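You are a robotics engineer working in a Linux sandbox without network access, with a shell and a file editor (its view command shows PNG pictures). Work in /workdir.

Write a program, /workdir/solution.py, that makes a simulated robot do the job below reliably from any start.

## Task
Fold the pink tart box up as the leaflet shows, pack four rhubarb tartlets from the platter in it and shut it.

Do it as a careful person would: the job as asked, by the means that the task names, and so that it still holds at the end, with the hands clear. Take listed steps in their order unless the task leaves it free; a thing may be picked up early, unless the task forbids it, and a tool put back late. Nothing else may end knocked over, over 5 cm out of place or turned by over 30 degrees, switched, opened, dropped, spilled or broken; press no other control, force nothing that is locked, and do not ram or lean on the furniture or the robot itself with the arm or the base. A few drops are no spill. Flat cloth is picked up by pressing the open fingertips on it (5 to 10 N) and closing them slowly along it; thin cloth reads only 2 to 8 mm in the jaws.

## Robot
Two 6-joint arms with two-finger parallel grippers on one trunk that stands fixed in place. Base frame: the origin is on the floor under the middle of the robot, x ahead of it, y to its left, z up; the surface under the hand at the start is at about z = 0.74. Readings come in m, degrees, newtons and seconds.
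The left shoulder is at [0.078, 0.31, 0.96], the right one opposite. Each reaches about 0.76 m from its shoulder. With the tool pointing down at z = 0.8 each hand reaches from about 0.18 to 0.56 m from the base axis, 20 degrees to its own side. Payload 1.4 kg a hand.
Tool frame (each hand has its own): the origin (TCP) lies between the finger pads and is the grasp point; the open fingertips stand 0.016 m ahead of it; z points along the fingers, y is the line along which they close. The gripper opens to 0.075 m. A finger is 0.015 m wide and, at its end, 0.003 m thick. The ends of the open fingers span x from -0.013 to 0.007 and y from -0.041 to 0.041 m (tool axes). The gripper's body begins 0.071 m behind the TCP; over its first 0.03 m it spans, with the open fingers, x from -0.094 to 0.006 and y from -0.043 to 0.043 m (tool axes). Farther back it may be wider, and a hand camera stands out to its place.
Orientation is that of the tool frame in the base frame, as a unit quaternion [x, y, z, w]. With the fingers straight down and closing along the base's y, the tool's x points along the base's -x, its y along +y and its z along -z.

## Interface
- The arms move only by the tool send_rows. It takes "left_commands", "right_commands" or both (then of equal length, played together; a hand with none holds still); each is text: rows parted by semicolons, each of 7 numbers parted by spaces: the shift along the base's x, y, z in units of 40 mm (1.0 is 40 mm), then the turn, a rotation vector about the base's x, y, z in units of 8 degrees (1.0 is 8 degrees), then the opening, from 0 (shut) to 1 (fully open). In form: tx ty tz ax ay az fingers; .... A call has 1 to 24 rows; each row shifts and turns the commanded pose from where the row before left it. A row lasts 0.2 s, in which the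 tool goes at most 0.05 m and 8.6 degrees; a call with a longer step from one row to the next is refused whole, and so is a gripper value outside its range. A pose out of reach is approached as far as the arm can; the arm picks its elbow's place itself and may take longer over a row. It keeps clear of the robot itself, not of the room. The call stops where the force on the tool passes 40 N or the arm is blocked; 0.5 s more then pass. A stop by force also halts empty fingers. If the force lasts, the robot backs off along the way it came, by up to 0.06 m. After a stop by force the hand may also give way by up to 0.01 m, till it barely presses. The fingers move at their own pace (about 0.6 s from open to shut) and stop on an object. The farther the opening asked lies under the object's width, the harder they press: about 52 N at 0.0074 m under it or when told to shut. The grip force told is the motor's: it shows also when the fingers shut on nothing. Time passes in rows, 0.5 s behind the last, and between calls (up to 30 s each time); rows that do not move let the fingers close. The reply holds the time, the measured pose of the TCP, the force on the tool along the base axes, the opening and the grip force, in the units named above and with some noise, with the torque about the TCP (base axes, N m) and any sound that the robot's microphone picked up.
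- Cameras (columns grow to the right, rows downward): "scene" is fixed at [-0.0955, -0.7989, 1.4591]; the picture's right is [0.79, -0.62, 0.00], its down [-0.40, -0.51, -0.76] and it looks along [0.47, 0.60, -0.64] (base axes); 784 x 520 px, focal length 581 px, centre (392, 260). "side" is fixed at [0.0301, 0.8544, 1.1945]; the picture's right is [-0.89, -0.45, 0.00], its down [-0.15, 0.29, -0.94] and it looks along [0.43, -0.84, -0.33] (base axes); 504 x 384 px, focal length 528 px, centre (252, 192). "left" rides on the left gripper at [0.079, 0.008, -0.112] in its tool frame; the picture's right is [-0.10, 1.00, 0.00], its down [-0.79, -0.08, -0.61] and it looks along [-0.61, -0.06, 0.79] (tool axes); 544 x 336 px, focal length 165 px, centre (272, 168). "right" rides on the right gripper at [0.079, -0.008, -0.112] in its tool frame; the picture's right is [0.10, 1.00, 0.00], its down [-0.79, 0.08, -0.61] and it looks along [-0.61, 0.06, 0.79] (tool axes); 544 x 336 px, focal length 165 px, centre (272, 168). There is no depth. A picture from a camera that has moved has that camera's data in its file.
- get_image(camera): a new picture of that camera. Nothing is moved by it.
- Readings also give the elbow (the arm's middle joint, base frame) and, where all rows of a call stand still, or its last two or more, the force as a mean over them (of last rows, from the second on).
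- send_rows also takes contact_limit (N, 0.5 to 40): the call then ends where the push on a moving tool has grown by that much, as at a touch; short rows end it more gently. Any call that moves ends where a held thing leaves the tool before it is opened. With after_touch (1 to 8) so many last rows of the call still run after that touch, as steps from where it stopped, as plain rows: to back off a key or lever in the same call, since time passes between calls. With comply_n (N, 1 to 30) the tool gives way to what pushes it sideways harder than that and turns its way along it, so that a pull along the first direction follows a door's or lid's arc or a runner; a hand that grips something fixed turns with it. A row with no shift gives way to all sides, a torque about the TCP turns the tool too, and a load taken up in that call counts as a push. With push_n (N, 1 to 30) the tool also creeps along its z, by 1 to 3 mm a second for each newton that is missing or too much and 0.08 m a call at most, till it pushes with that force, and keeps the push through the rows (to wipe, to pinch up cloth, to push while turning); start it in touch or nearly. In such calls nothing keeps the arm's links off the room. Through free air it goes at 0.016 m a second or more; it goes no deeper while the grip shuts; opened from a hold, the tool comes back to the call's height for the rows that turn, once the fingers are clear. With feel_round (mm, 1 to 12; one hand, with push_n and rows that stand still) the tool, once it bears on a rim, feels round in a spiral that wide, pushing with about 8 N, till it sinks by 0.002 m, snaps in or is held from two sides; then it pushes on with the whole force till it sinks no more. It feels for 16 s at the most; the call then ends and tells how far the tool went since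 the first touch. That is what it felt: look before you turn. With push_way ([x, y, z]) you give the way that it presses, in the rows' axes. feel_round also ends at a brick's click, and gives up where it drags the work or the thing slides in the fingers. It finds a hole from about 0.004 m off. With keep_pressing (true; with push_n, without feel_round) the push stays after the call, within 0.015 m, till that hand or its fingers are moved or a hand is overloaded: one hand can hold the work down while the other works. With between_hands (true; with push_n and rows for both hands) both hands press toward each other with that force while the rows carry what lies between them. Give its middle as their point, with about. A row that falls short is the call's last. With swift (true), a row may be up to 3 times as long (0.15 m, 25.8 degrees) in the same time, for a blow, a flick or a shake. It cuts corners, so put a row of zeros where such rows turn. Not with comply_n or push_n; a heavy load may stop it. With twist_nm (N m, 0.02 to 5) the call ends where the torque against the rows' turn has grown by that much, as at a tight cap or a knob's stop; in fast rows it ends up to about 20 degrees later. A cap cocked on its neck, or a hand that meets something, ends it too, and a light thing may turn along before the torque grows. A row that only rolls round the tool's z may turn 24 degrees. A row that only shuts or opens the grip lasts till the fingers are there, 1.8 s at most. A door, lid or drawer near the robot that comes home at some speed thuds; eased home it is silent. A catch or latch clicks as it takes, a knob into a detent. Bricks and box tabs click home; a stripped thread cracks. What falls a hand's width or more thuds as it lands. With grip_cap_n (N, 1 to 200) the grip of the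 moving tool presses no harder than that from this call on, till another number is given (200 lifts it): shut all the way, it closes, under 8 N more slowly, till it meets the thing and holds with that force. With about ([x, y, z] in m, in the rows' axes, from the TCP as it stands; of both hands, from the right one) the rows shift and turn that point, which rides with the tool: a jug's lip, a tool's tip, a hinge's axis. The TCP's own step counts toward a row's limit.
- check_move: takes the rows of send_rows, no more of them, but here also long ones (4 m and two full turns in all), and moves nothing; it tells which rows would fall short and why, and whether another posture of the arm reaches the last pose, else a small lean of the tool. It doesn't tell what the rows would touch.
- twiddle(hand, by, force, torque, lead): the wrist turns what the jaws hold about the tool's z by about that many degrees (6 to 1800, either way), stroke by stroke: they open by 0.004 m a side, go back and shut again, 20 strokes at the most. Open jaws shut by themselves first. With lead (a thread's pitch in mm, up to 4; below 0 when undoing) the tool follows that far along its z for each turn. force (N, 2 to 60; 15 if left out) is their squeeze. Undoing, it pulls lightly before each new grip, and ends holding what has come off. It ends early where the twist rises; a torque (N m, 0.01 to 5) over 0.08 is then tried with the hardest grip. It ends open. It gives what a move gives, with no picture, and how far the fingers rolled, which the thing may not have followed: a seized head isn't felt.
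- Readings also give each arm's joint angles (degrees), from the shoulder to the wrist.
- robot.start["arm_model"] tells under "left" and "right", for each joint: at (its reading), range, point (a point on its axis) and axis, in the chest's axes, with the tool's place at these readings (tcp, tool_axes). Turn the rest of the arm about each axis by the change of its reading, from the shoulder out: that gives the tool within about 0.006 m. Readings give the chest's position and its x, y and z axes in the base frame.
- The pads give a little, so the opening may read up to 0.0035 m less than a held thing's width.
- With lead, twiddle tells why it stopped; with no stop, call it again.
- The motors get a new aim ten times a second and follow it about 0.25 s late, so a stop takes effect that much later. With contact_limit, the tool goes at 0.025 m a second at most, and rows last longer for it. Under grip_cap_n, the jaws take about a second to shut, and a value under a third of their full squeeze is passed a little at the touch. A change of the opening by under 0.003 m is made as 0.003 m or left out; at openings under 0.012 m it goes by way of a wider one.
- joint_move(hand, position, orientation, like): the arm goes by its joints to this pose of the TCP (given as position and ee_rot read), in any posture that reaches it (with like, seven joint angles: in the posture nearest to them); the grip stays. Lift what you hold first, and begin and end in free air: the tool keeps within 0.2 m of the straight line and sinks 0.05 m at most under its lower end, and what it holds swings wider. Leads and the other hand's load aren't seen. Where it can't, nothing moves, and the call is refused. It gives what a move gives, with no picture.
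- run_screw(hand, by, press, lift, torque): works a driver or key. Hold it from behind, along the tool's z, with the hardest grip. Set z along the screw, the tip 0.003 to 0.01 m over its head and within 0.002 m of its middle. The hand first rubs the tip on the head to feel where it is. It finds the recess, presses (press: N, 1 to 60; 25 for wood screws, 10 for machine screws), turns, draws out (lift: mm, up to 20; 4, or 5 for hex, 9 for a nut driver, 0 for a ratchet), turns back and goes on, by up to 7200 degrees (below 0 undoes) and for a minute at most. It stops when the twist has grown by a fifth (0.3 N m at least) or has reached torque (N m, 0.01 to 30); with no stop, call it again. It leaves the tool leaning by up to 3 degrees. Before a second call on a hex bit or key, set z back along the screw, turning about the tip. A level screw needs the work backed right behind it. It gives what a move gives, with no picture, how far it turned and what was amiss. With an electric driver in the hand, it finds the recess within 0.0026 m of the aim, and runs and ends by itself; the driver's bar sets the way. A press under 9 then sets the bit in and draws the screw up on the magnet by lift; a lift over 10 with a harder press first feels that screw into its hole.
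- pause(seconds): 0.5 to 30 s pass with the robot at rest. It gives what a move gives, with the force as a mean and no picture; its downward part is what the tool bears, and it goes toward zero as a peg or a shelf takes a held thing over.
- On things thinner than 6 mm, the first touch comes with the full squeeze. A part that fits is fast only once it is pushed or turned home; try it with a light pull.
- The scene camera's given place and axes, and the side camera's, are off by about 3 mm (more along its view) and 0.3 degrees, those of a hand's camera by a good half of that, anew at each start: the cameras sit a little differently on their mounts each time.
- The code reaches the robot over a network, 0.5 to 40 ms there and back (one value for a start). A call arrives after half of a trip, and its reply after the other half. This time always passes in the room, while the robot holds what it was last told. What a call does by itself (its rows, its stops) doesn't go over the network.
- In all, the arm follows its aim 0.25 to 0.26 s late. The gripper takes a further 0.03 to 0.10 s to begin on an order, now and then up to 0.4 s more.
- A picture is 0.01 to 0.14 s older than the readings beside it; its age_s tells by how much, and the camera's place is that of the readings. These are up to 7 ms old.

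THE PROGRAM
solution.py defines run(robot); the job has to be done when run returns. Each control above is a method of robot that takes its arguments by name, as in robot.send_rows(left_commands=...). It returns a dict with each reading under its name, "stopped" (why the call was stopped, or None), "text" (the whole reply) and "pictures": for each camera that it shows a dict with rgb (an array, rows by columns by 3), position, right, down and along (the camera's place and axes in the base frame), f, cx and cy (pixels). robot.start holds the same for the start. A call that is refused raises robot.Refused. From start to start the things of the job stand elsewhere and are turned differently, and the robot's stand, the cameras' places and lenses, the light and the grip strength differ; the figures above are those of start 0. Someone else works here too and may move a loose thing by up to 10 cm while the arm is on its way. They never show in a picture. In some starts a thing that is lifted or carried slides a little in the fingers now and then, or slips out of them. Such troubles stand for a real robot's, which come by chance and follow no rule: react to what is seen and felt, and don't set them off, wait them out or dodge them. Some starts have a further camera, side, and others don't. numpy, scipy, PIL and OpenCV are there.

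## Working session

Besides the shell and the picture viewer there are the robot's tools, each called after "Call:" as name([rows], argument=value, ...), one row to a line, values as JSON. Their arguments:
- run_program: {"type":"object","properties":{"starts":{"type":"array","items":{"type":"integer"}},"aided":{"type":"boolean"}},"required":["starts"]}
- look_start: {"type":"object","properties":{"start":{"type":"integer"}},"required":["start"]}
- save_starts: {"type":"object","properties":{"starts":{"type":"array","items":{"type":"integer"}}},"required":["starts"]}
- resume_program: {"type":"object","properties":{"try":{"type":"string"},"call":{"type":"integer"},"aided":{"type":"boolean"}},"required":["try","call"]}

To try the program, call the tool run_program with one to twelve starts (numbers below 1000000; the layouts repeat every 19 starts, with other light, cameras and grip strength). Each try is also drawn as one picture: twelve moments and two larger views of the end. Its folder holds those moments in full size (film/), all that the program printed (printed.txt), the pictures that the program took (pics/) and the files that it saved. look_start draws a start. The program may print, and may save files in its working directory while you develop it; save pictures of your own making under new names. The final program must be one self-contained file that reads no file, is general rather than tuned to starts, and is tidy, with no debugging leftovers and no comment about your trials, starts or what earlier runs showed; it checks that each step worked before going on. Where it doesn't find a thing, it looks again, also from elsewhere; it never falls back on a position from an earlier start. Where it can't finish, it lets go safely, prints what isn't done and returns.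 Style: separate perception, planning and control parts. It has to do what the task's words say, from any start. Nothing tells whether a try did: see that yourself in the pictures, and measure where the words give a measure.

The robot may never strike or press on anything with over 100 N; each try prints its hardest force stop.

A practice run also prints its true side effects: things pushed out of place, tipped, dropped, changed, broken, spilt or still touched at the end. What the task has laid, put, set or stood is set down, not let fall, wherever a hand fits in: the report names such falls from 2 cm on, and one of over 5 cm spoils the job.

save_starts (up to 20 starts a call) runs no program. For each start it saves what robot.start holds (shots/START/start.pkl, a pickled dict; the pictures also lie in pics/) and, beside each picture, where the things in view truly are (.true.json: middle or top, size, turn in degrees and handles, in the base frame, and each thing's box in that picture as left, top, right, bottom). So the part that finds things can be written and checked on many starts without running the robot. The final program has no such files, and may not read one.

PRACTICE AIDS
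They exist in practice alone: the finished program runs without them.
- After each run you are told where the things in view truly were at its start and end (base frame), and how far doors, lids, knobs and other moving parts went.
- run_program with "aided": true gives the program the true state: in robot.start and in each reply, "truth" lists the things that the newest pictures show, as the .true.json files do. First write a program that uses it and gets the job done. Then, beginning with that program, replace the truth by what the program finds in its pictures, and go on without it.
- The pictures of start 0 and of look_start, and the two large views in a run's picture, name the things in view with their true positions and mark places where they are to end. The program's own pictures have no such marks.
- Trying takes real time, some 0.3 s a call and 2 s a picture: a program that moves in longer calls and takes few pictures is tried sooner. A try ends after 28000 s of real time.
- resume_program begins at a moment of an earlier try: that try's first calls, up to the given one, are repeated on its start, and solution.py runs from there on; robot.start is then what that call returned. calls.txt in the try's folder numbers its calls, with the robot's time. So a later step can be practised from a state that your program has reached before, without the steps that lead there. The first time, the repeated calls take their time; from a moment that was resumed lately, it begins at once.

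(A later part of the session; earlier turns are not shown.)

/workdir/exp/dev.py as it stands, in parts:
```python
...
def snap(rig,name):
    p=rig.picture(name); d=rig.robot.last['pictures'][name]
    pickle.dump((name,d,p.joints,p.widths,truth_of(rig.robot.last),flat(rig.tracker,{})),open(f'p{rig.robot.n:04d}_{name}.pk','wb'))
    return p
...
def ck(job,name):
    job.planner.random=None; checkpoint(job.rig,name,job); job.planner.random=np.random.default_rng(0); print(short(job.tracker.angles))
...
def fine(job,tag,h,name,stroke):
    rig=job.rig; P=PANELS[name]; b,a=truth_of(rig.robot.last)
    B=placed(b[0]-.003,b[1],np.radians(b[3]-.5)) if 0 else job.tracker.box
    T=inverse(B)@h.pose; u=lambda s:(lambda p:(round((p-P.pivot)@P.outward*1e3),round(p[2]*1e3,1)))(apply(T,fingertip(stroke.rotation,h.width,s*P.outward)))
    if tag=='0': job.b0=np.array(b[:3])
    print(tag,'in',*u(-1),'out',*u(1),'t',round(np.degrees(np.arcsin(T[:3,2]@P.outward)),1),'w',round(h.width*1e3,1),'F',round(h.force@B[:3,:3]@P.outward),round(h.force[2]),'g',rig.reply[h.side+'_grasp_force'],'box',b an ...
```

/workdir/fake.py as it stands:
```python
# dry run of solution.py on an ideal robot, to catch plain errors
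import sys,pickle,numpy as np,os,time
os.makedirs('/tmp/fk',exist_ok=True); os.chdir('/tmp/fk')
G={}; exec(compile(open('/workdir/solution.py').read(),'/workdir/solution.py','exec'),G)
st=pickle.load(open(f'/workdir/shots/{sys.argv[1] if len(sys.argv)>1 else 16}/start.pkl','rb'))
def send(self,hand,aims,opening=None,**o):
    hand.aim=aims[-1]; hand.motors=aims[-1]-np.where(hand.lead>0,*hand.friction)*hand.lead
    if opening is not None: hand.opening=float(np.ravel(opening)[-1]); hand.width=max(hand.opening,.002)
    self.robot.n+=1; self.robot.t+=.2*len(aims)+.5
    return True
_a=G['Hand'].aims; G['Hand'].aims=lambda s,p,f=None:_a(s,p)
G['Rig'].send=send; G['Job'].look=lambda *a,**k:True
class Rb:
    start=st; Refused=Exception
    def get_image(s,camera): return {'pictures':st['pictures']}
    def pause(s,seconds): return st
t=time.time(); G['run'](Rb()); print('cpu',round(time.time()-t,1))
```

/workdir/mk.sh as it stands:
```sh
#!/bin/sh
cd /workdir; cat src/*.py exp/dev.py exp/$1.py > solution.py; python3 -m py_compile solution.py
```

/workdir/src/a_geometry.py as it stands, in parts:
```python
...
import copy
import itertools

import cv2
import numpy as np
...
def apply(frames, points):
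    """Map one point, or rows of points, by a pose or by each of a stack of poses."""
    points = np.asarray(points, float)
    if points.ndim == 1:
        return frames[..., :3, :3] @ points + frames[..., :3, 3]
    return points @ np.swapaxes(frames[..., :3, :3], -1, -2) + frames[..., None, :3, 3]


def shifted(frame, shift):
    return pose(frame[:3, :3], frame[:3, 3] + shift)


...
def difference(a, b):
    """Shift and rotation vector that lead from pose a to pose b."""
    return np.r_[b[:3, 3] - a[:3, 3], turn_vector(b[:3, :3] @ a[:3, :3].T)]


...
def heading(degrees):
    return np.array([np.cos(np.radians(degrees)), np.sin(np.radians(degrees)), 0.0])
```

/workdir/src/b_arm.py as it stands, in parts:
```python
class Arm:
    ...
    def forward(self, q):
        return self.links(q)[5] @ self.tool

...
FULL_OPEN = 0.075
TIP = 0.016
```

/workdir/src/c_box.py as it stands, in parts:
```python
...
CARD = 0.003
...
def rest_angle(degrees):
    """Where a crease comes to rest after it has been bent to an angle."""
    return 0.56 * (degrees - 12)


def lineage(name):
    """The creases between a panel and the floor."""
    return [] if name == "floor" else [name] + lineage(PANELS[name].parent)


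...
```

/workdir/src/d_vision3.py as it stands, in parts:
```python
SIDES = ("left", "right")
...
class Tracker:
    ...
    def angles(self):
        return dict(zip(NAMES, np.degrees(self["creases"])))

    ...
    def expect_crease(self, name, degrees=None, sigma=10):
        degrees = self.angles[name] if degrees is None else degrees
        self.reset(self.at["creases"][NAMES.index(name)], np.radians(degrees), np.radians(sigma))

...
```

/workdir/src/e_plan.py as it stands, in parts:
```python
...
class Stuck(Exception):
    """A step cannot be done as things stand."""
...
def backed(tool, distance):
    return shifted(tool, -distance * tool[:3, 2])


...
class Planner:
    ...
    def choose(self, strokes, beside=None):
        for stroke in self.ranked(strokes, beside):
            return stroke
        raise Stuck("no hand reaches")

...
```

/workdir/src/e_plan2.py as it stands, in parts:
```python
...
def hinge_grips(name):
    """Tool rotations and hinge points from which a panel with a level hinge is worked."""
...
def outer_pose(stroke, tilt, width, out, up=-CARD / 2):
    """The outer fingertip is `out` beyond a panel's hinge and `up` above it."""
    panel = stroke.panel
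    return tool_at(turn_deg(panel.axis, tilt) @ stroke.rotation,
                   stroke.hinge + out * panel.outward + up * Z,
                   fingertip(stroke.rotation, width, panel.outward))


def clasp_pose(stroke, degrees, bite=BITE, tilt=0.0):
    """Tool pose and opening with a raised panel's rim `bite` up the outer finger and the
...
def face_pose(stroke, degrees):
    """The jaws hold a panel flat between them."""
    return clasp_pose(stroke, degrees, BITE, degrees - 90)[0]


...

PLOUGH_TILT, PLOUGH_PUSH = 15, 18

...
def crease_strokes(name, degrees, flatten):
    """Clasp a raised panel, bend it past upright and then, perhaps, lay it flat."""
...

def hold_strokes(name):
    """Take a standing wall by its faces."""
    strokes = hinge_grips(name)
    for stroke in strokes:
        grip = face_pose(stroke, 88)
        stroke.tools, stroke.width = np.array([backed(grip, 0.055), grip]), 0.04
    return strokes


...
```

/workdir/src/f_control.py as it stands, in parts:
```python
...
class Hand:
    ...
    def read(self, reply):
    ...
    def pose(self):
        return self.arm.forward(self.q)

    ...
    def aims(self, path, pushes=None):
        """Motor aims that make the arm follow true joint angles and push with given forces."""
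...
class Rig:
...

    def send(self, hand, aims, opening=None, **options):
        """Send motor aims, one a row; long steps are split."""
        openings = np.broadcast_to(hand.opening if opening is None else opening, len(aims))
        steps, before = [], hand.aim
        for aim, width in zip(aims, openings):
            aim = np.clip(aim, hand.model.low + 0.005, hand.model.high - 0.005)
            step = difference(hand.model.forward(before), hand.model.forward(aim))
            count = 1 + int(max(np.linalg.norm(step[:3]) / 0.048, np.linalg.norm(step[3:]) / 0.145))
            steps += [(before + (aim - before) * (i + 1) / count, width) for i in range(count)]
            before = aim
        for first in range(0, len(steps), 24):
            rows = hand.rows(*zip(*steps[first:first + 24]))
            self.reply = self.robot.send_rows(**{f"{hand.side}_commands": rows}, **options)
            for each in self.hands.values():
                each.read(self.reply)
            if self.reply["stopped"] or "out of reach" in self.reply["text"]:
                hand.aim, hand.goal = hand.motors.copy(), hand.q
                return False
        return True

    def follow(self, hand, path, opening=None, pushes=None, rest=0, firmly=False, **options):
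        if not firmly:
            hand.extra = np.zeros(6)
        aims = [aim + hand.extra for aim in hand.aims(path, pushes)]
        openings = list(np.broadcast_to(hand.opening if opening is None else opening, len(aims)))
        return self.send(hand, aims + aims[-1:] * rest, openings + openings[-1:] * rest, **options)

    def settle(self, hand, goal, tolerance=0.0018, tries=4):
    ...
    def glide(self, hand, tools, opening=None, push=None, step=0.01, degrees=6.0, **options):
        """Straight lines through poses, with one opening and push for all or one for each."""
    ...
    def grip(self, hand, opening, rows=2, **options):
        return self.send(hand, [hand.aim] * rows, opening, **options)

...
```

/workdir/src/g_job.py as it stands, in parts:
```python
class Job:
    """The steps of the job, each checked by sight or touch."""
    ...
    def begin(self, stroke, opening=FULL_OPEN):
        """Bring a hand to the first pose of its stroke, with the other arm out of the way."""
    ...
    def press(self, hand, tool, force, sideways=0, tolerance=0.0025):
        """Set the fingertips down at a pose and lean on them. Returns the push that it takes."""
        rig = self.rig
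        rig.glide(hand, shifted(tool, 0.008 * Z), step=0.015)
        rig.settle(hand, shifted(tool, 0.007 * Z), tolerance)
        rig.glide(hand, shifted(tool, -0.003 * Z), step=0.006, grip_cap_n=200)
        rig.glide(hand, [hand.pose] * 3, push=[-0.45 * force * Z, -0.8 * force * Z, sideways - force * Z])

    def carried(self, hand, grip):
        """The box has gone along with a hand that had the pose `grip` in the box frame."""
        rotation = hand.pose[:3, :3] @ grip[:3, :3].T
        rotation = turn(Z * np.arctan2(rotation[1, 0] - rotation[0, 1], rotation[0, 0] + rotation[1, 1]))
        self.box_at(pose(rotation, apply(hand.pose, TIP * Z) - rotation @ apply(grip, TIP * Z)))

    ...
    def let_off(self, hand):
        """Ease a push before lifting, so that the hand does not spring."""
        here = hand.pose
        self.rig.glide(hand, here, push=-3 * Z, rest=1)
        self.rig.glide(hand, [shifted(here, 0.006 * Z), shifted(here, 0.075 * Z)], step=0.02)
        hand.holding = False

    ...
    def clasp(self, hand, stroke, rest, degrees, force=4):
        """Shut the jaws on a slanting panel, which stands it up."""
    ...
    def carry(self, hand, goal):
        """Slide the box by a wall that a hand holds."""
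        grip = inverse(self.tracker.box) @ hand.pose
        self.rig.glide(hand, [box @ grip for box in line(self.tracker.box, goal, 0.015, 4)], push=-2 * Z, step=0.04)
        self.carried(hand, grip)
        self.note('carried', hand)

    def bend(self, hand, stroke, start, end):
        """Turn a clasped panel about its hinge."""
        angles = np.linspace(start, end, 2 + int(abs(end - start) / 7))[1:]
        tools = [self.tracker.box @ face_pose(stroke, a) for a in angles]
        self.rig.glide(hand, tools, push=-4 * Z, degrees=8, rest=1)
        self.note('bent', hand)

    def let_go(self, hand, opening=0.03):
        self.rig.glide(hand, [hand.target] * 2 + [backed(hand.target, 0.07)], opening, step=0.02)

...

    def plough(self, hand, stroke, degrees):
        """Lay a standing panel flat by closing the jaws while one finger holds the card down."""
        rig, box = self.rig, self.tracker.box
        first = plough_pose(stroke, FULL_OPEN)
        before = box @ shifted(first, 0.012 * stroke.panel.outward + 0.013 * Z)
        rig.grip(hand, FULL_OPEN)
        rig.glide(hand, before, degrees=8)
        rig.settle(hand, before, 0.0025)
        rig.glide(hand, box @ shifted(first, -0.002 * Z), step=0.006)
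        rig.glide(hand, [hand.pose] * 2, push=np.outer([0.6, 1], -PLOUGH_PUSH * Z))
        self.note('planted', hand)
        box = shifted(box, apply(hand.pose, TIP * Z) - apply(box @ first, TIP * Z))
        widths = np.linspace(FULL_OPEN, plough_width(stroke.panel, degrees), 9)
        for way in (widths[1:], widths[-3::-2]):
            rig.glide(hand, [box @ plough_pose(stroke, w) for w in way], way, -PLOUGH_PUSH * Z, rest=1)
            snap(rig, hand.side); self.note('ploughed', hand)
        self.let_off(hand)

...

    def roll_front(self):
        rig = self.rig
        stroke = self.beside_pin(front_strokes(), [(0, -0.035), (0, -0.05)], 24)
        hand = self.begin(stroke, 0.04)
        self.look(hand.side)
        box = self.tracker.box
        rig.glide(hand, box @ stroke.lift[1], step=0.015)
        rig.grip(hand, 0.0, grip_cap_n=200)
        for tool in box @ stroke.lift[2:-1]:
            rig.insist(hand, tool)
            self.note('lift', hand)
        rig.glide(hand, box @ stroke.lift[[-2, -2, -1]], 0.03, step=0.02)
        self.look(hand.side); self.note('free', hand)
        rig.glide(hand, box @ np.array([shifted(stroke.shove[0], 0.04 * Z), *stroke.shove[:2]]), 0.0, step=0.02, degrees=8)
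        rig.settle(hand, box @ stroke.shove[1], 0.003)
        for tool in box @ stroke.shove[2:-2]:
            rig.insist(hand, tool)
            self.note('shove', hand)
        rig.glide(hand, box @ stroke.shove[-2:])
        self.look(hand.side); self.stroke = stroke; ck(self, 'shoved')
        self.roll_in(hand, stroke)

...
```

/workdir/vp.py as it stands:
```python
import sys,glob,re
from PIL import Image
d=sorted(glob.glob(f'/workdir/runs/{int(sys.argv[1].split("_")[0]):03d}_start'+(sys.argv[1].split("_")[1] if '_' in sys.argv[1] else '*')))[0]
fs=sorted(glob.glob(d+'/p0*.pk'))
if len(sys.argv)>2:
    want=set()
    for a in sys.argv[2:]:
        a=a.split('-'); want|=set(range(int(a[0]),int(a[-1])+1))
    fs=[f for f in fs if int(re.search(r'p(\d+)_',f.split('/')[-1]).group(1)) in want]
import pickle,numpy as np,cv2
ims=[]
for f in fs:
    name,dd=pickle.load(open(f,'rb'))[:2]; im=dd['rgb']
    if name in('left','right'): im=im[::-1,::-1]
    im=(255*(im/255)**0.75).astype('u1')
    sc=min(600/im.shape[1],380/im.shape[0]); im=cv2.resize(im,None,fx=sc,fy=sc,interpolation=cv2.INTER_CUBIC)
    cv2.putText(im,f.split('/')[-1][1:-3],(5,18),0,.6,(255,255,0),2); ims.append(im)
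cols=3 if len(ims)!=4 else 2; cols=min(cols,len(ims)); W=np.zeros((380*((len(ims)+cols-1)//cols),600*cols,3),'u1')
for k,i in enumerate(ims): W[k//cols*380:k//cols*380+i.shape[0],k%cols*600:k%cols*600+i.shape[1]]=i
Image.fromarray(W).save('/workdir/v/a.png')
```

```bash
cd /workdir; python3 - <<'E'
import re
s=open('src/e_plan2.py').read()
a=s.index('PLOUGH_TILT, PLOUGH_PUSH'); b=s.index('def hold_strokes')
s=s[:a]+'''def crease_strokes(name, degrees):
    """Clasp a raised panel and bend it past upright."""
    strokes = hinge_grips(name)
    for stroke in strokes:
        down, back = clasp_pose(stroke, 35)[0], face_pose(stroke, 78)
        stroke.tools = np.array([shifted(down, 0.07 * Z), down, face_pose(stroke, degrees), backed(back, 0.06)])
        stroke.width = np.array([FULL_OPEN, FULL_OPEN, 0, 0.03])
    return strokes


def span_pose(stroke, inner, outer):
    """Tool pose and opening for two fingertips, each given as (out from the hinge, up)."""
    out, up = np.subtract(outer, inner)
    width = np.hypot(out, up)
    return outer_pose(stroke, np.degrees(np.arctan2(up, out)), width, *outer), width


def on_face(degrees, radius):
    """A point (out from the hinge, up) on the outer face of a panel."""
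    return (radius * heading(degrees) + CARD / 2 * heading(degrees - 90))[:2]


FLATTEN_PUSH = 24


def flatten_strokes(name):
    """One fingertip holds the card down while the other lays a standing panel flat on it."""
    strokes = hinge_grips(name)
    for stroke in strokes:
        depth = stroke.panel.depth
        inner = np.array([-depth - 0.004, CARD / 2])
        outers = [inner + FULL_OPEN * heading(4)[:2], inner + FULL_OPEN * heading(12)[:2]] + [
            on_face(*point) for point in np.linspace((90, 0.55 * depth), (178, 0.7 * depth), 8)]
        tools, stroke.widths = zip(*[span_pose(stroke, inner, outer) for outer in outers])
        stroke.way = np.array(tools)
        stroke.tools = np.array([shifted(tools[0], 0.07 * Z), tools[0], tools[5], tools[-1]])
        stroke.width = np.array([FULL_OPEN, FULL_OPEN, stroke.widths[5], stroke.widths[-1]])
        stroke.push = np.array([0, 1, 1, 1]) * FLATTEN_PUSH
    return strokes


'''+s[b:]
open('src/e_plan2.py','w').write(s)

s=open('src/g_job.py').read()
a=s.index('    def plough(self'); b=s.index('    def roll_front')
s=s[:a]+'''    def flatten(self, name, sides=SIDES):
        rig = self.rig
        stroke = self.planner.choose([s for s in flatten_strokes(name) if s.side in sides])
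        hand = self.begin(stroke)
        self.look(hand.side)
        self.press(hand, self.tracker.box @ stroke.way[0], FLATTEN_PUSH)
        self.note('planted', hand)
        box = self.tracker.box
        box = shifted(box, apply(hand.pose, TIP * Z) - apply(box @ stroke.way[0], TIP * Z))
        for part in (slice(1, 6), slice(6, None), slice(-3, None, -2)):
            rig.glide(hand, box @ stroke.way[part], stroke.widths[part], -FLATTEN_PUSH * Z, degrees=8, rest=1)
            snap(rig, hand.side); self.note('ploughed', hand)
        self.let_off(hand)
        self.tracker.expect_crease(name, 90)
        self.look(hand.side); self.note('free', hand)

    def crease(self, name, degrees, sides=SIDES, goal=None):
        stroke = self.planner.choose([s for s in crease_strokes(name, degrees) if s.side in sides])
        hand = self.begin(stroke)
        self.clasp(hand, stroke, sum(self.tracker.angles[n] for n in lineage(name)), 90, 2)
        if hand.width < 0.0008:
            raise Stuck("empty")
        if goal is not None:
            self.carry(hand, goal)
        self.bend(hand, stroke, 90, degrees)
        self.bend(hand, stroke, degrees, 78)
        self.carried(hand, face_pose(stroke, 78))
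        self.let_go(hand)
        self.tracker.expect_crease(name, rest_angle(degrees))
        self.look(hand.side); self.note('free', hand)

'''+s[b:]
open('src/g_job.py','w').write(s)

s=open('src/f_control.py').read()
a=s.index('    def send(self'); b=s.index('    def follow')
s=s[:a]+'''    def send(self, hand, aims, opening=None, tries=3, **options):
        """Send motor aims, one a row; long steps are split. False if the arm was stopped."""
        openings = np.broadcast_to(hand.opening if opening is None else opening, len(aims))
        steps, before = [], hand.aim
        for aim, width in zip(aims, openings):
            aim = np.clip(aim, hand.model.low + 0.005, hand.model.high - 0.005)
            step = difference(hand.model.forward(before), hand.model.forward(aim))
            count = 1 + int(max(np.linalg.norm(step[:3]) / 0.048, np.linalg.norm(step[3:]) / 0.145))
            steps += [(before + (aim - before) * (i + 1) / count, width) for i in range(count)]
            before = aim
        for first in range(0, len(steps), 24):
            rows = hand.rows(*zip(*steps[first:first + 24]))
            self.reply = self.robot.send_rows(**{f"{hand.side}_commands": rows}, **options)
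            for each in self.hands.values():
                each.read(self.reply)
            stop = self.reply["stopped"] or ""
            if stop or "out of reach" in self.reply["text"]:
                hand.aim, hand.goal = hand.motors.copy(), hand.q
                row = re.search(r"row (\\d+)", stop)
                if "held thing" in stop and row and tries > 1:
                    return self.send(hand, *zip(*steps[first + int(row[1]) - 1:]), tries - 1, **options)
                return False
        return True

'''+s[b:]
s=s.replace('''        return self.send(hand, aims + aims[-1:] * rest, openings + openings[-1:] * rest, **options)
''','''        done = self.send(hand, aims + aims[-1:] * rest, openings + openings[-1:] * rest, **options)
        hand.goal = path[-1] if done else hand.q
        return done
''')
open('src/f_control.py','w').write(s)
s=open('src/a_geometry.py').read().replace('import itertools\n','import itertools\nimport re\n'); open('src/a_geometry.py','w').write(s)
E
cat > exp/e17.py <<'E'
def run(robot):
    job=back(robot,'031_start16/flap')
    for n in ('near','far','near wing','far wing','flap'):
        print(n); job.flatten(n)
    ck(job,'flat')
E
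./mk.sh e17; python3 fake.py | tail -32
```

```text
110 planted -69,0,-1 t3.9 w75.0 F1,1,-1 g0 b
112 ploughed -51,0,8 t33.3 w43.8 F1,1,-1 g0 b
114 ploughed -42,2,-3 t3.5 w19.3 F1,1,-1 g0 b
116 ploughed -69,1,4 t11.8 w75.0 F1,1,-1 g0 b
118 free -69,3,79 t11.8 w75.0 F1,1,-1 g0 b
far
122 planted 70,0,-1 t4.1 w75.0 F1,1,-1 g0 b
124 ploughed 50,2,8 t33.2 w43.8 F1,1,-1 g0 b
126 ploughed 41,0,-4 t3.5 w19.3 F1,1,-1 g0 b
128 ploughed 68,0,3 t11.9 w75.0 F1,1,-1 g0 b
130 free 68,1,79 t11.9 w75.0 F1,1,-1 g0 b
near wing
134 planted -76,-228,-1 t-3.9 w75.0 F1,1,-1 g0 b
136 ploughed -53,-226,5 t-32.2 w35.8 F1,1,-1 g0 b
138 ploughed -46,-228,-3 t-3.2 w16.2 F1,1,-1 g0 b
140 ploughed -74,-228,4 t-11.8 w75.0 F1,1,-1 g0 b
142 free -73,-226,79 t-11.6 w75.0 F1,1,-1 g0 b
far wing
150 planted 77,-229,-1 t4.2 w75.0 F1,1,-1 g0 b
152 ploughed 55,-228,6 t32.3 w35.8 F1,1,-1 g0 b
154 ploughed 48,-226,-4 t3.4 w16.2 F1,1,-1 g0 b
156 ploughed 76,-226,3 t11.9 w75.0 F1,1,-1 g0 b
158 free 77,-224,79 t11.9 w75.0 F1,1,-1 g0 b
flap
162 planted 0,-307,-1 t-4.1 w75.0 F1,1,-1 g0 b
164 ploughed 1,-283,5 t-32.2 w36.4 F1,1,-1 g0 b
166 ploughed 0,-277,-4 t-3.3 w16.4 F1,1,-1 g0 b
168 ploughed 0,-306,3 t-11.8 w75.0 F1,1,-1 g0 b
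170 free 0,-305,78 t-11.7 w75.0 F1,1,-1 g0 b
CHECKPOINT flat call 170 t 83.70000000000002
N=90 F=90 fr=1 flap=90 NF=-1 NB=-1 FF=-1 FB=-1 NW=90 FW=90
cpu 0.8
```

Call:
resume_program(try="runs/031_start16", call=106, aided=true)

```text
start 16: the program ran to its end; ended at 303 s after 71 calls; force stops 0; side effects: none; picture: runs/040_start16/film.png
truly, at the start (base frame, m): pink tart box middle [0.365, -0.046, 0.741], turned -169.0 degrees; rhubarb tartlet middle [0.386, 0.232, 0.76], turned -79.0 degrees; pink tart box inside top [0.365, -0.047, 0.743], turned -169.0 degrees; rhubarb tartlet middle [0.37, 0.319, 0.76], turned -42.0 degrees; rhubarb tartlet middle [0.294, 0.215, 0.76], turned -5.0 degrees; rhubarb tartlet middle [0.278, 0.302, 0.76], turned 32.0 degrees; pink tart box right front ear middle [0.233, 0.049, 0.741], turned to -0.0 degrees (shut 90.0, open 0.0); pink tart box front wall middle [0.343, 0.069, 0.741], turned to -0.0 degrees (shut 90.0, open 0.0); pink tart box wall top middle [0.338, 0.097, 0.741], turned to -0.0 degrees (shut 90.0, open 0.0); pink tart box inner wall middle [0.333, 0.124, 0.741], turned to 0.0 degrees (shut 90.0, open 0.0); pink tart box right side middle [0.255, -0.066, 0.741], turned to 0.0 degrees (shut 90.0, open 0.0); platter middle [0.332, 0.267, 0.744], turned 101.0 degrees; pink tart box left front ear middle [0.453, 0.09, 0.741], turned to -0.0 degrees (shut 90.0, open 0.0); pink tart box left side middle [0.474, -0.025, 0.741], turned to 0.0 degrees (shut 90.0, open 0.0); pink tart box right back ear middle [0.276, -0.18, 0.741], turned to 0.0 degrees (shut 90.0, open 0.0); pink tart box back wall middle [0.386, -0.161, 0.741], turned to -0.0 degrees (shut 90.0, open 0.0)
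truly, at the end (base frame, m): pink tart box middle [0.328, -0.226, 0.742], turned 179.0 degrees; rhubarb tartlet middle [0.386, 0.232, 0.76], turned -79.0 degrees; pink tart box inside top [0.328, -0.228, 0.743], turned 179.0 degrees; rhubarb tartlet middle [0.37, 0.319, 0.76], turned -42.0 degrees; rhubarb tartlet middle [0.294, 0.215, 0.76], turned -5.0 degrees; rhubarb tartlet middle [0.278, 0.302, 0.76], turned 32.0 degrees; pink tart box lid flap middle [0.322, -0.541, 0.762], turned to 90.6 degrees (shut 90.0, open 0.0); pink tart box lid middle [0.324, -0.455, 0.741], turned to 0.0 degrees (shut 90.0, open 0.0); pink tart box right lid wing middle [0.242, -0.456, 0.761], turned to 91.6 degrees (shut 90.0, open 0.0); pink tart box left lid wing middle [0.405, -0.46, 0.761], turned to 90.8 degrees (shut 90.0, open 0.0); pink tart box back wall middle [0.326, -0.343, 0.741], turned to -0.0 degrees (shut 90.0, open 0.0); pink tart box right back ear middle [0.232, -0.341, 0.765], turned to -0.8 degrees (shut 90.0, open 0.0); pink tart box left back ear middle [0.419, -0.344, 0.766], turned to -1.0 degrees (shut 90.0, open 0.0); platter middle [0.332, 0.267, 0.744], turned 101.0 degrees; pink tart box right side middle [0.235, -0.225, 0.766], turned to 74.1 degrees (shut 90.0, open 0.0); pink tart box left side middle [0.421, -0.228, 0.766], turned to 75.1 degrees (shut 90.0, open 0.0)
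truly, parts that move: pink tart box right front ear turns from 90 (shut) to 0 (open) degrees: -0 at the start, -1.2 to -0 on the way, -0.8 at the end; pink tart box front wall turns from 90 (shut) to 0 (open) degrees: -0 at the start, -0 to 0.5 on the way, 0.3 at the end; pink tart box wall top turns from 90 (shut) to 0 (open) degrees: -0 at the start, -0 to -0 on the way, -0 at the end; pink tart box inner wall turns from 90 (shut) to 0 (open) degrees: 0 at the start, 0 to 0 on the way, 0 at the end; pink tart box right side turns from 90 (shut) to 0 (open) degrees: 0 at the start, 0 to 125.7 on the way, 74.1 at the end; pink tart box left front ear turns from 90 (shut) to 0 (open) degrees: -0 at the start, -0.9 to -0 on the way, -0.9 at the end; pink tart box left side turns from 90 (shut) to 0 (open) degrees: 0 at the start, 0 to 121.8 on the way, 75.1 at the end; pink tart box right back ear turns from 90 (shut) to 0 (open) degrees: 0 at the start, -1.2 to 0 on the way, -0.8 at the end
near
L0.7 111 planted -70,1,5 t4.3 w74.2 F-2,0,21 g0 b-1,-1,1
113 ploughed -49,5,12 t31.3 w42.6 F-5,0,24 g0 b-1,0,1 N=126
115 ploughed -74,1,4 t11.1 w20.3 F0,2,26 g8 b-1,0,1 N=120
117 ploughed -97,1,13 t18.0 w73.9 F-3,2,27 g0 b-1,0,1 N=75
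L0.7 120 free -93,4,89 t17.0 w75.1 F0,-1,-1 g0 b0,-1,1
far
L0.3 126 planted 67,-1,3 t3.7 w74.5 F1,1,22 g0 b-2,-1,0
128 ploughed 42,-5,6 t30.7 w42.9 F4,1,21 g0 b-2,-2,0 F=122
130 ploughed 62,-4,2 t9.4 w18.6 F1,0,18 g7 b-11,-5,1 F=106
132 ploughed 68,-7,6 t12.8 w74.2 F1,-2,23 g0 b-26,-6,1 F=75
L0.2 135 free 94,-4,82 t13.7 w74.8 F0,0,-2 g0 b-2,-2,0
near wing
L0.7 140 planted -76,-229,3 t-3.8 w74.5 F-2,-1,21 g0 b-2,0,0 flap=75
142 ploughed -51,-231,8 t-30.0 w34.8 F-4,0,25 g0 b-3,-1,0 NW=128
144 ploughed -51,-228,2 t-5.6 w15.7 F3,-1,26 g1 b-3,-1,0 NW=172
146 ploughed -72,-230,8 t-11.5 w74.2 F-2,-1,24 g0 b-3,-1,0 NW=92
L0.6 149 free -69,-230,82 t-10.8 w75.1 F0,0,-2 g0 b-3,0,1
far wing
L0.5 154 planted 76,-229,3 t3.9 w74.5 F4,0,21 g0 b-2,1,0
156 ploughed 48,-224,5 t28.9 w35.4 F2,1,25 g0 b-1,1,0 FW=123
158 ploughed 48,-229,1 t4.8 w16.5 F-3,0,24 g3 b-1,1,0 FW=172
160 ploughed 70,-229,6 t11.2 w74.2 F1,0,24 g0 b-1,1,0 FW=91
L0.4 163 free 72,-227,82 t12.2 w75.1 F-1,0,-1 g0 b-3,2,1
flap
L0.7 168 planted 2,-308,3 t-3.6 w74.5 F1,-3,22 g0 b-2,0,0
170 ploughed -1,-284,7 t-29.2 w35.4 F0,-1,25 g0 b-2,0,0 flap=121
172 ploughed 2,-281,1 t-6.0 w16.8 F-1,4,26 g3 b-2,0,0 flap=172
174 ploughed 2,-303,6 t-10.8 w73.9 F-2,-1,26 g0 b-2,0,0 flap=91
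L0.6 177 free 2,-304,80 t-10.9 w74.5 F0,0,-1 g0 b-2,0,0
CHECKPOINT flat call 177 t 302.7
N=74 F=75 flap=91 NF=-1 NB=-1 FF=-1 FB=-1 NW=92 FW=91
```

```bash
cd /workdir; grep -h "bent\|free" runs/031_start16/printed.txt; grep -n "N=1[3-9]\|F=1[3-9]" runs/*/printed.txt | head; python3 vp.py 40 113 115 128 130 142 144
```

```text
39 bent -61,44,18 t-46.5 w2.0 F-3,0,4 g59 b5,-1,0 N=136
40 bent -101,41,27 t13.8 w2.0 F1,-3,3 g59 b-8,-5,-1 N=76
61 bent -63,-207,16 t46.0 w2.0 F0,0,7 g59 b-1,-5,1 NW=136
62 bent -94,-207,23 t-14.2 w2.0 F-5,5,19 g59 b-8,-4,1 NW=76
83 bent 63,-234,2 t47.9 w3.8 F0,0,10 g16 b-16,1,0 FW=134
84 bent 87,-238,5 t-14.2 w2.6 F-3,2,0 g10 b1,-3,0 FW=76
103 bent 0,-298,10 t-55.4 w2.9 F1,3,6 g7 b-3,-2,1 flap=146
104 bent 1,-320,20 t11.1 w2.9 F-1,1,6 g7 b-3,-2,1 flap=79
runs/011_start16/printed.txt:3:9 tilt10 [-137.  -30.   11.] [-74. -30.   2.] [-5. -1. 24.] 16.2 (0.361, -0.046, 11.0, 0) N=14
runs/012_start16/printed.txt:5:27 to45 [-100.  -43.   29.] [-25. -42.  35.] [-0.  0. -1.] 0.0 (0.368, -0.034, 16.0, 0) N=13
runs/012_start16/printed.txt:6:28 back [-143.  -51.    6.] [-68. -52.   4.] [-0. -1.  6.] 0.1 (0.368, -0.034, 16.0, 0) N=13
runs/012_start16/printed.txt:7:29 to70 [-76. -44.  41.] [ -2. -43.  48.] [-2. -1.  0.] 0.0 (0.37, -0.033, 18.0, 0) N=14
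runs/012_start16/printed.txt:8:30 back [-138.  -52.   20.] [-64. -52.  17.] [ 0. -0.  1.] 0.0 (0.37, -0.032, 18.0, 0) N=14
runs/012_start16/printed.txt:9:31 to90 [-58. -44.  45.] [ 16. -44.  53.] [-2. -0.  0.] 0.0 (0.37, -0.032, 18.0, 0) N=14
runs/012_start16/printed.txt:10:32 back [-124.  -52.   31.] [-49. -52.  29.] [ 2.  0. -1.] 0.0 (0.37, -0.032, 18.0, 0) N=14
runs/012_start16/printed.txt:11:33 to110 [-44. -45.  44.] [ 30. -45.  52.] [-2. -1.  0.] 0.2 (0.369, -0.032, 18.0, 0) N=14
runs/012_start16/printed.txt:12:34 back [-108.  -52.   39.] [-33. -52.  37.] [ 2.  1. -0.] 0.1 (0.369, -0.032, 18.0, 0) N=14
runs/012_start16/printed.txt:13:35 to130 [-32. -44.  36.] [ 42. -43.  44.] [-2. -2.  0.] 0.1 (0.369, -0.032, 18.0, 0) N=14
```

View /workdir/v/a.png

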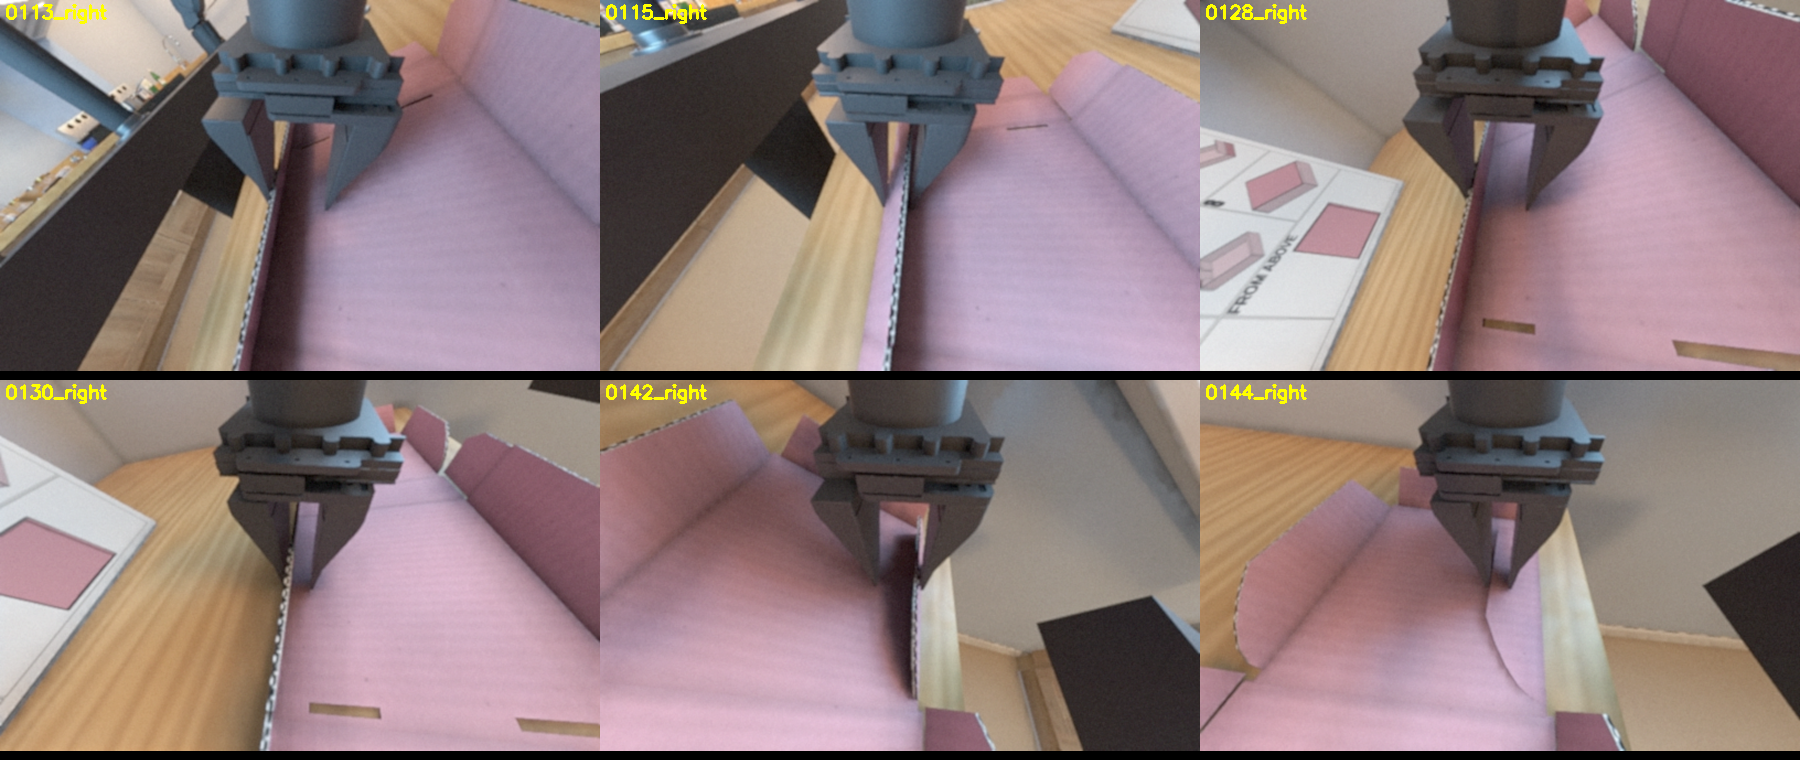

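```bash
cd /workdir; cat > exp/e18.py <<'E'
def run(robot):
    job=back(robot,'031_start16/flap'); rig=job.rig
    for name,r0,r1 in (('near',.62,.8),('far',.55,.7)):
        stroke = job.planner.choose(flatten_strokes(name))
        d=stroke.panel.depth; inner=np.array([-d-.005,CARD/2])
        outers=[inner + FULL_OPEN * heading(4)[:2], inner + FULL_OPEN * heading(12)[:2]]+[on_face(a,d*np.interp(a,(90,178),(r0,r1))) for a in (90,105,120,132,142,150,158,166,172,178)]
        way,widths=zip(*[span_pose(stroke,inner,o) for o in outers]); way=np.array(way)
        hand = job.begin(stroke)
        job.look(hand.side)
        job.press(hand, job.tracker.box @ way[0], 26)
        fine(job,'0',hand,name,stroke)
        box = job.tracker.box
        box = shifted(box, apply(hand.pose, TIP * Z) - apply(box @ way[0], TIP * Z))
        for part in [slice(1,5)]+[slice(k,k+1) for k in range(5,12)]+[slice(-3,None,-2)]:
            rig.glide(hand, box @ way[part], widths[part], -26 * Z, degrees=8, rest=1)
            snap(rig, hand.side); fine(job,str(part.start),hand,name,stroke)
        job.let_off(hand)
E
./mk.sh e18
```

```text
(no output)
```

Call:
resume_program(try="runs/031_start16", call=106, aided=true)

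```text
start 16: the program ran to its end; ended at 265 s after 52 calls; force stops 0; side effects: none; picture: runs/041_start16/film.png
truly, at the start (base frame, m): pink tart box middle [0.365, -0.046, 0.741], turned -169.0 degrees; rhubarb tartlet middle [0.386, 0.232, 0.76], turned -79.0 degrees; pink tart box inside top [0.365, -0.047, 0.743], turned -169.0 degrees; rhubarb tartlet middle [0.37, 0.319, 0.76], turned -42.0 degrees; rhubarb tartlet middle [0.294, 0.215, 0.76], turned -5.0 degrees; rhubarb tartlet middle [0.278, 0.302, 0.76], turned 32.0 degrees; pink tart box right front ear middle [0.233, 0.049, 0.741], turned to -0.0 degrees (shut 90.0, open 0.0); pink tart box front wall middle [0.343, 0.069, 0.741], turned to -0.0 degrees (shut 90.0, open 0.0); pink tart box wall top middle [0.338, 0.097, 0.741], turned to -0.0 degrees (shut 90.0, open 0.0); pink tart box inner wall middle [0.333, 0.124, 0.741], turned to 0.0 degrees (shut 90.0, open 0.0); pink tart box right side middle [0.255, -0.066, 0.741], turned to 0.0 degrees (shut 90.0, open 0.0); platter middle [0.332, 0.267, 0.744], turned 101.0 degrees; pink tart box left front ear middle [0.453, 0.09, 0.741], turned to -0.0 degrees (shut 90.0, open 0.0); pink tart box left side middle [0.474, -0.025, 0.741], turned to 0.0 degrees (shut 90.0, open 0.0); pink tart box right back ear middle [0.276, -0.18, 0.741], turned to 0.0 degrees (shut 90.0, open 0.0); pink tart box back wall middle [0.386, -0.161, 0.741], turned to -0.0 degrees (shut 90.0, open 0.0)
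truly, at the end (base frame, m): pink tart box middle [0.347, -0.228, 0.742], turned 177.0 degrees; rhubarb tartlet middle [0.386, 0.232, 0.76], turned -79.0 degrees; pink tart box inside top [0.347, -0.229, 0.743], turned 177.0 degrees; rhubarb tartlet middle [0.37, 0.319, 0.76], turned -42.0 degrees; rhubarb tartlet middle [0.294, 0.215, 0.76], turned -5.0 degrees; rhubarb tartlet middle [0.278, 0.302, 0.76], turned 32.0 degrees; pink tart box left side middle [0.438, -0.232, 0.766], turned to 80.0 degrees (shut 90.0, open 0.0); pink tart box left front ear middle [0.444, -0.115, 0.766], turned to -1.0 degrees (shut 90.0, open 0.0); pink tart box left back ear middle [0.433, -0.348, 0.766], turned to -1.1 degrees (shut 90.0, open 0.0); pink tart box front wall middle [0.353, -0.111, 0.742], turned to 0.2 degrees (shut 90.0, open 0.0); pink tart box back wall middle [0.341, -0.344, 0.742], turned to 0.0 degrees (shut 90.0, open 0.0); pink tart box right side middle [0.256, -0.223, 0.766], turned to 79.4 degrees (shut 90.0, open 0.0); pink tart box wall top middle [0.354, -0.083, 0.742], turned to -0.0 degrees (shut 90.0, open 0.0); pink tart box inner wall middle [0.356, -0.055, 0.742], turned to 0.0 degrees (shut 90.0, open 0.0); pink tart box right front ear middle [0.262, -0.106, 0.766], turned to -0.8 degrees (shut 90.0, open 0.0); pink tart box right back ear middle [0.25, -0.339, 0.766], turned to -0.9 degrees (shut 90.0, open 0.0)
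truly, parts that move: pink tart box right front ear turns from 90 (shut) to 0 (open) degrees: -0 at the start, -13.7 to -0 on the way, -0.8 at the end; pink tart box front wall turns from 90 (shut) to 0 (open) degrees: -0 at the start, -0 to 0.2 on the way, 0.2 at the end; pink tart box wall top turns from 90 (shut) to 0 (open) degrees: -0 at the start, -0 to -0 on the way, -0 at the end; pink tart box inner wall turns from 90 (shut) to 0 (open) degrees: 0 at the start, 0 to 0 on the way, 0 at the end; pink tart box right side turns from 90 (shut) to 0 (open) degrees: 0 at the start, 0 to 141 on the way, 79.4 at the end; pink tart box left front ear turns from 90 (shut) to 0 (open) degrees: -0 at the start, -12.8 to -0 on the way, -1 at the end; pink tart box left side turns from 90 (shut) to 0 (open) degrees: 0 at the start, 0 to 140.6 on the way, 80 at the end; pink tart box right back ear turns from 90 (shut) to 0 (open) degrees: 0 at the start, -13.6 to 0 on the way, -0.9 at the end
L0.7 0 in -55 2.3 out 19 7.6 t 4.1 w 74.2 F 3 25 g 0.3 box 0 ang 56.3
1 in -58 0.1 out -18 27.1 t 34.5 w 47.6 F 4 28 g 0.1 box 0 ang 110.7
5 in -58 -0.2 out -25 23.5 t 36.1 w 40.3 F 4 27 g 0.1 box 0 ang 119.5
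6 in -57 -0.2 out -30 20.3 t 36.8 w 34.2 F 4 26 g 0.0 box 0 ang 127.0
7 in -56 0.4 out -34 17.4 t 36.8 w 28.4 F 1 24 g 1.0 box 0 ang 136.8
8 in -52 0.4 out -32 14.5 t 35.8 w 24.1 F -4 26 g 4.7 box 0 ang 140.4
9 in -46 0.9 out -28 11.5 t 30.6 w 20.9 F -2 26 g 5.2 box 0 ang 141.0
10 in -40 1.2 out -22 8.6 t 23.0 w 18.8 F -3 25 g 4.9 box 0 ang 139.4
11 in -27 1.5 out -12 4.8 t 12.0 w 15.7 F 0 27 g 8.0 box 0 ang 114.3
-3 in -29 1.2 out 41 23.8 t 17.8 w 73.9 F 2 28 g 0.2 box 0 ang 79.7
L0.4 0 in -56 -0.2 out 19 5.0 t 4.0 w 74.5 F 2 26 g 0.1 box 0 ang 70.7
1 in -62 -5.3 out -21 17.5 t 28.9 w 47.3 F 3 27 g 0.2 box 0 ang 115.0
5 in -62 -5.3 out -26 15.4 t 29.9 w 41.5 F 5 24 g 0.0 box 0 ang 122.4
6 in -61 -5.2 out -30 12.7 t 29.9 w 36.0 F 4 24 g 0.0 box 0 ang 132.1
7 in -60 -4.9 out -32 11.2 t 29.8 w 32.5 F 2 20 g 2.5 box 0 ang 138.0
8 in -55 -4.4 out -30 8.8 t 27.9 w 28.1 F 2 20 g 3.7 box 0 ang 140.4
9 in -48 -1.4 out -25 8.5 t 23.3 w 24.9 F 2 18 g 4.1 box 0 ang 140.6
10 in -41 -1.2 out -19 5.6 t 17.6 w 22.6 F 1 20 g 4.5 box -1 ang 138.6
11 in -31 -0.9 out -11 2.5 t 9.5 w 20.9 F -1 22 g 7.3 box -1 ang 120.5
-3 in -53 -4.1 out 19 12.8 t 13.1 w 74.2 F 1 23 g 0.1 box -17 ang 80.0
```

```bash
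cd /workdir; cat > exp/e19.py <<'E'
def run(robot):
    job=back(robot,'031_start16/flap'); rig=job.rig
    def rest(hand,stroke,a):
        job.bend(hand,stroke,a,84); rig.grip(hand,0.04,3); snap(rig,hand.side); job.note('   REST',hand); rig.grip(hand,0.0,3)
    for name,plan in (('near',((134,20,1),(134,0,4),(146,0,1),(146,10,1))),('far',((146,0,1),(154,0,1),(154,10,1)))):
        stroke = job.planner.choose(crease_strokes(name,140))
        hand = job.begin(stroke)
        job.clasp(hand, stroke, 70, 90, 2)
        for a,t,n in plan:
            for k in range(n):
                if k: job.bend(hand,stroke,a,100)
                job.bend(hand,stroke,100 if k else 90,a)
            if t: rig.robot.pause(seconds=t)
            print(a,t,n,rig.reply[hand.side+'_ft_torque']); rest(hand,stroke,a)
        job.let_go(hand); job.look(hand.side)
_n=Job.note
Job.note=lambda j,t,h,*m: _n(j,t,h,*m) if t!='bent' or abs(h.pose[2,1])>.5 else None
E
./mk.sh e19
```

```text
(no output)
```

Call:
resume_program(try="runs/031_start16", call=106, aided=true)

```text
start 16: the program crashed; ended at 302 s after 33 calls; force stops 0; side effects: none; picture: runs/042_start16/film.png
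truly, at the start (base frame, m): pink tart box middle [0.365, -0.046, 0.741], turned -169.0 degrees; rhubarb tartlet middle [0.386, 0.232, 0.76], turned -79.0 degrees; pink tart box inside top [0.365, -0.047, 0.743], turned -169.0 degrees; rhubarb tartlet middle [0.37, 0.319, 0.76], turned -42.0 degrees; rhubarb tartlet middle [0.294, 0.215, 0.76], turned -5.0 degrees; rhubarb tartlet middle [0.278, 0.302, 0.76], turned 32.0 degrees; pink tart box right front ear middle [0.233, 0.049, 0.741], turned to -0.0 degrees (shut 90.0, open 0.0); pink tart box front wall middle [0.343, 0.069, 0.741], turned to -0.0 degrees (shut 90.0, open 0.0); pink tart box wall top middle [0.338, 0.097, 0.741], turned to -0.0 degrees (shut 90.0, open 0.0); pink tart box inner wall middle [0.333, 0.124, 0.741], turned to 0.0 degrees (shut 90.0, open 0.0); pink tart box right side middle [0.255, -0.066, 0.741], turned to 0.0 degrees (shut 90.0, open 0.0); platter middle [0.332, 0.267, 0.744], turned 101.0 degrees; pink tart box left front ear middle [0.453, 0.09, 0.741], turned to -0.0 degrees (shut 90.0, open 0.0); pink tart box left side middle [0.474, -0.025, 0.741], turned to 0.0 degrees (shut 90.0, open 0.0); pink tart box right back ear middle [0.276, -0.18, 0.741], turned to 0.0 degrees (shut 90.0, open 0.0); pink tart box back wall middle [0.386, -0.161, 0.741], turned to -0.0 degrees (shut 90.0, open 0.0)
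truly, at the end (base frame, m): pink tart box middle [0.345, -0.224, 0.742], turned 178.0 degrees; rhubarb tartlet middle [0.386, 0.232, 0.76], turned -79.0 degrees; pink tart box inside top [0.345, -0.226, 0.743], turned 178.0 degrees; rhubarb tartlet middle [0.37, 0.319, 0.76], turned -42.0 degrees; rhubarb tartlet middle [0.294, 0.215, 0.76], turned -5.0 degrees; rhubarb tartlet middle [0.278, 0.302, 0.76], turned 32.0 degrees; pink tart box right side middle [0.256, -0.222, 0.767], turned to 83.4 degrees (shut 90.0, open 0.0); pink tart box right front ear middle [0.257, -0.104, 0.766], turned to -4.9 degrees (shut 90.0, open 0.0); pink tart box right back ear middle [0.249, -0.338, 0.766], turned to -5.3 degrees (shut 90.0, open 0.0); pink tart box front wall middle [0.348, -0.108, 0.742], turned to 0.0 degrees (shut 90.0, open 0.0); pink tart box back wall middle [0.341, -0.341, 0.742], turned to -0.0 degrees (shut 90.0, open 0.0); pink tart box wall top middle [0.349, -0.079, 0.742], turned to 0.1 degrees (shut 90.0, open 0.0); pink tart box left side middle [0.446, -0.227, 0.762], turned to 55.5 degrees (shut 90.0, open 0.0); pink tart box inner wall middle [0.35, -0.051, 0.742], turned to 0.0 degrees (shut 90.0, open 0.0); platter middle [0.332, 0.267, 0.744], turned 101.0 degrees; pink tart box left front ear middle [0.449, -0.11, 0.762], turned to -0.9 degrees (shut 90.0, open 0.0)
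truly, parts that move: pink tart box right front ear turns from 90 (shut) to 0 (open) degrees: -0 at the start, -16.4 to -0 on the way, -4.9 at the end; pink tart box front wall turns from 90 (shut) to 0 (open) degrees: -0 at the start, -0 to 1.7 on the way, 0 at the end; pink tart box wall top turns from 90 (shut) to 0 (open) degrees: -0 at the start, -0 to 0.1 on the way, 0.1 at the end; pink tart box inner wall turns from 90 (shut) to 0 (open) degrees: 0 at the start, 0 to 0 on the way, 0 at the end; pink tart box right side turns from 90 (shut) to 0 (open) degrees: 0 at the start, 0 to 143.5 on the way, 83.4 at the end; pink tart box left front ear turns from 90 (shut) to 0 (open) degrees: -0 at the start, -0.9 to -0 on the way, -0.9 at the end; pink tart box left side turns from 90 (shut) to 0 (open) degrees: 0 at the start, 0 to 70.8 on the way, 55.5 at the end; pink tart box right back ear turns from 90 (shut) to 0 (open) degrees: 0 at the start, -16.8 to 0 on the way, -5.3 at the end
109 clasped -93,11,24 t-1.4 w2.0 F-2,0,1 g59 b-7,0,0 N=91
110 bent -69,11,16 t-44.5 w2.0 F-3,-1,3 g59 b-1,-1,1 N=134
134 20 1 [-0.04, -0.07, 0.05]
114    REST -92,5,26 t5.4 w40.0 F1,0,-2 g0 b-9,-6,0 N=80
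116 bent -69,6,18 t-43.8 w2.0 F-1,-1,6 g59 b-2,-5,0 N=134
118 bent -68,6,18 t-44.0 w2.0 F-1,0,5 g59 b-2,-5,0
120 bent -70,7,18 t-44.1 w2.0 F-2,0,5 g59 b-3,-5,0
122 bent -69,7,18 t-44.4 w2.0 F-2,0,6 g59 b-3,-4,0
134 0 4 [-0.4, -0.05, 0.22]
125    REST -91,6,25 t5.6 w40.0 F2,0,1 g0 b-3,-4,0 N=80
   ! 127 stopped stopped in row 12 (right hand): the arm was blocked; the commanded pose is now the measured one
127 bent -66,7,17 t-49.1 w2.0 F3,0,2 g59 b0,-3,0 N=139 NF=-4 NB=-4 F=63
146 0 1 [-0.27, -0.22, 0.1]
130    REST -94,4,26 t6.1 w40.0 F2,-1,-1 g0 b-7,-5,1 N=81 NF=-1 NB=-1
132 bent -61,7,16 t-53.6 w2.3 F-3,0,8 g59 b3,-4,-1 N=142 NF=-7 NB=-7 F=46
146 10 1 [-0.55, -0.62, -0.01]
136    REST -91,3,26 t6.3 w40.0 F2,-1,0 g0 b-4,-5,0 N=84 NF=-5 NB=-5 F=56
L0.3 Traceback (most recent call last):
  File "<frozen runpy>", line 203, in _run_module_as_main
  File "<frozen runpy>", line 88, in _run_code
  File "solution.py", line 1537, in run
    stroke = job.planner.choose(crease_strokes(name,140))
  File "solution.py", line 762, in choose
    raise Stuck("no hand reaches")
<run_path>.Stuck: no hand reaches
```

```bash
cd /workdir
cat > exp/e20.py <<'E'
def run(robot):
    job=back(robot,'031_start16/flap'); rig=job.rig
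    for name,r0,r1 in (('far',.62,.75),):
        stroke = job.planner.choose(flatten_strokes(name))
        d=stroke.panel.depth; inner=np.array([-.048,CARD/2])
        outers=[inner + FULL_OPEN * heading(4)[:2], inner + FULL_OPEN * heading(14)[:2]]+[on_face(a,d*np.interp(a,(90,145),(.55,.62))) for a in (90,105,120,132,144)]
        way,widths=zip(*[span_pose(stroke,inner,o) for o in outers]); way=np.array(way)
        hand = job.begin(stroke)
        job.look(hand.side)
        job.press(hand, job.tracker.box @ way[0], 24)
        fine(job,'0',hand,name,stroke)
        box = job.tracker.box
        box = shifted(box, apply(hand.pose, TIP * Z) - apply(box @ way[0], TIP * Z))
        for t in (5,10,20,30,60):
            for part in (slice(1,None),slice(-3,0,-1)):
                rig.glide(hand, box @ way[part], widths[part], -24 * Z, degrees=8, rest=1)
                if part.start==1:
                    for _ in range(max(1,t//30)): rig.robot.pause(seconds=min(t,30))
                snap(rig, hand.side); fine(job,str(t),hand,name,stroke)
        job.let_off(hand)
        for _ in range(2):
            rig.robot.pause(seconds=20); snap(rig, hand.side); fine(job,'later',hand,name,stroke)
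E
./mk.sh e20
```

```text
(no output)
```

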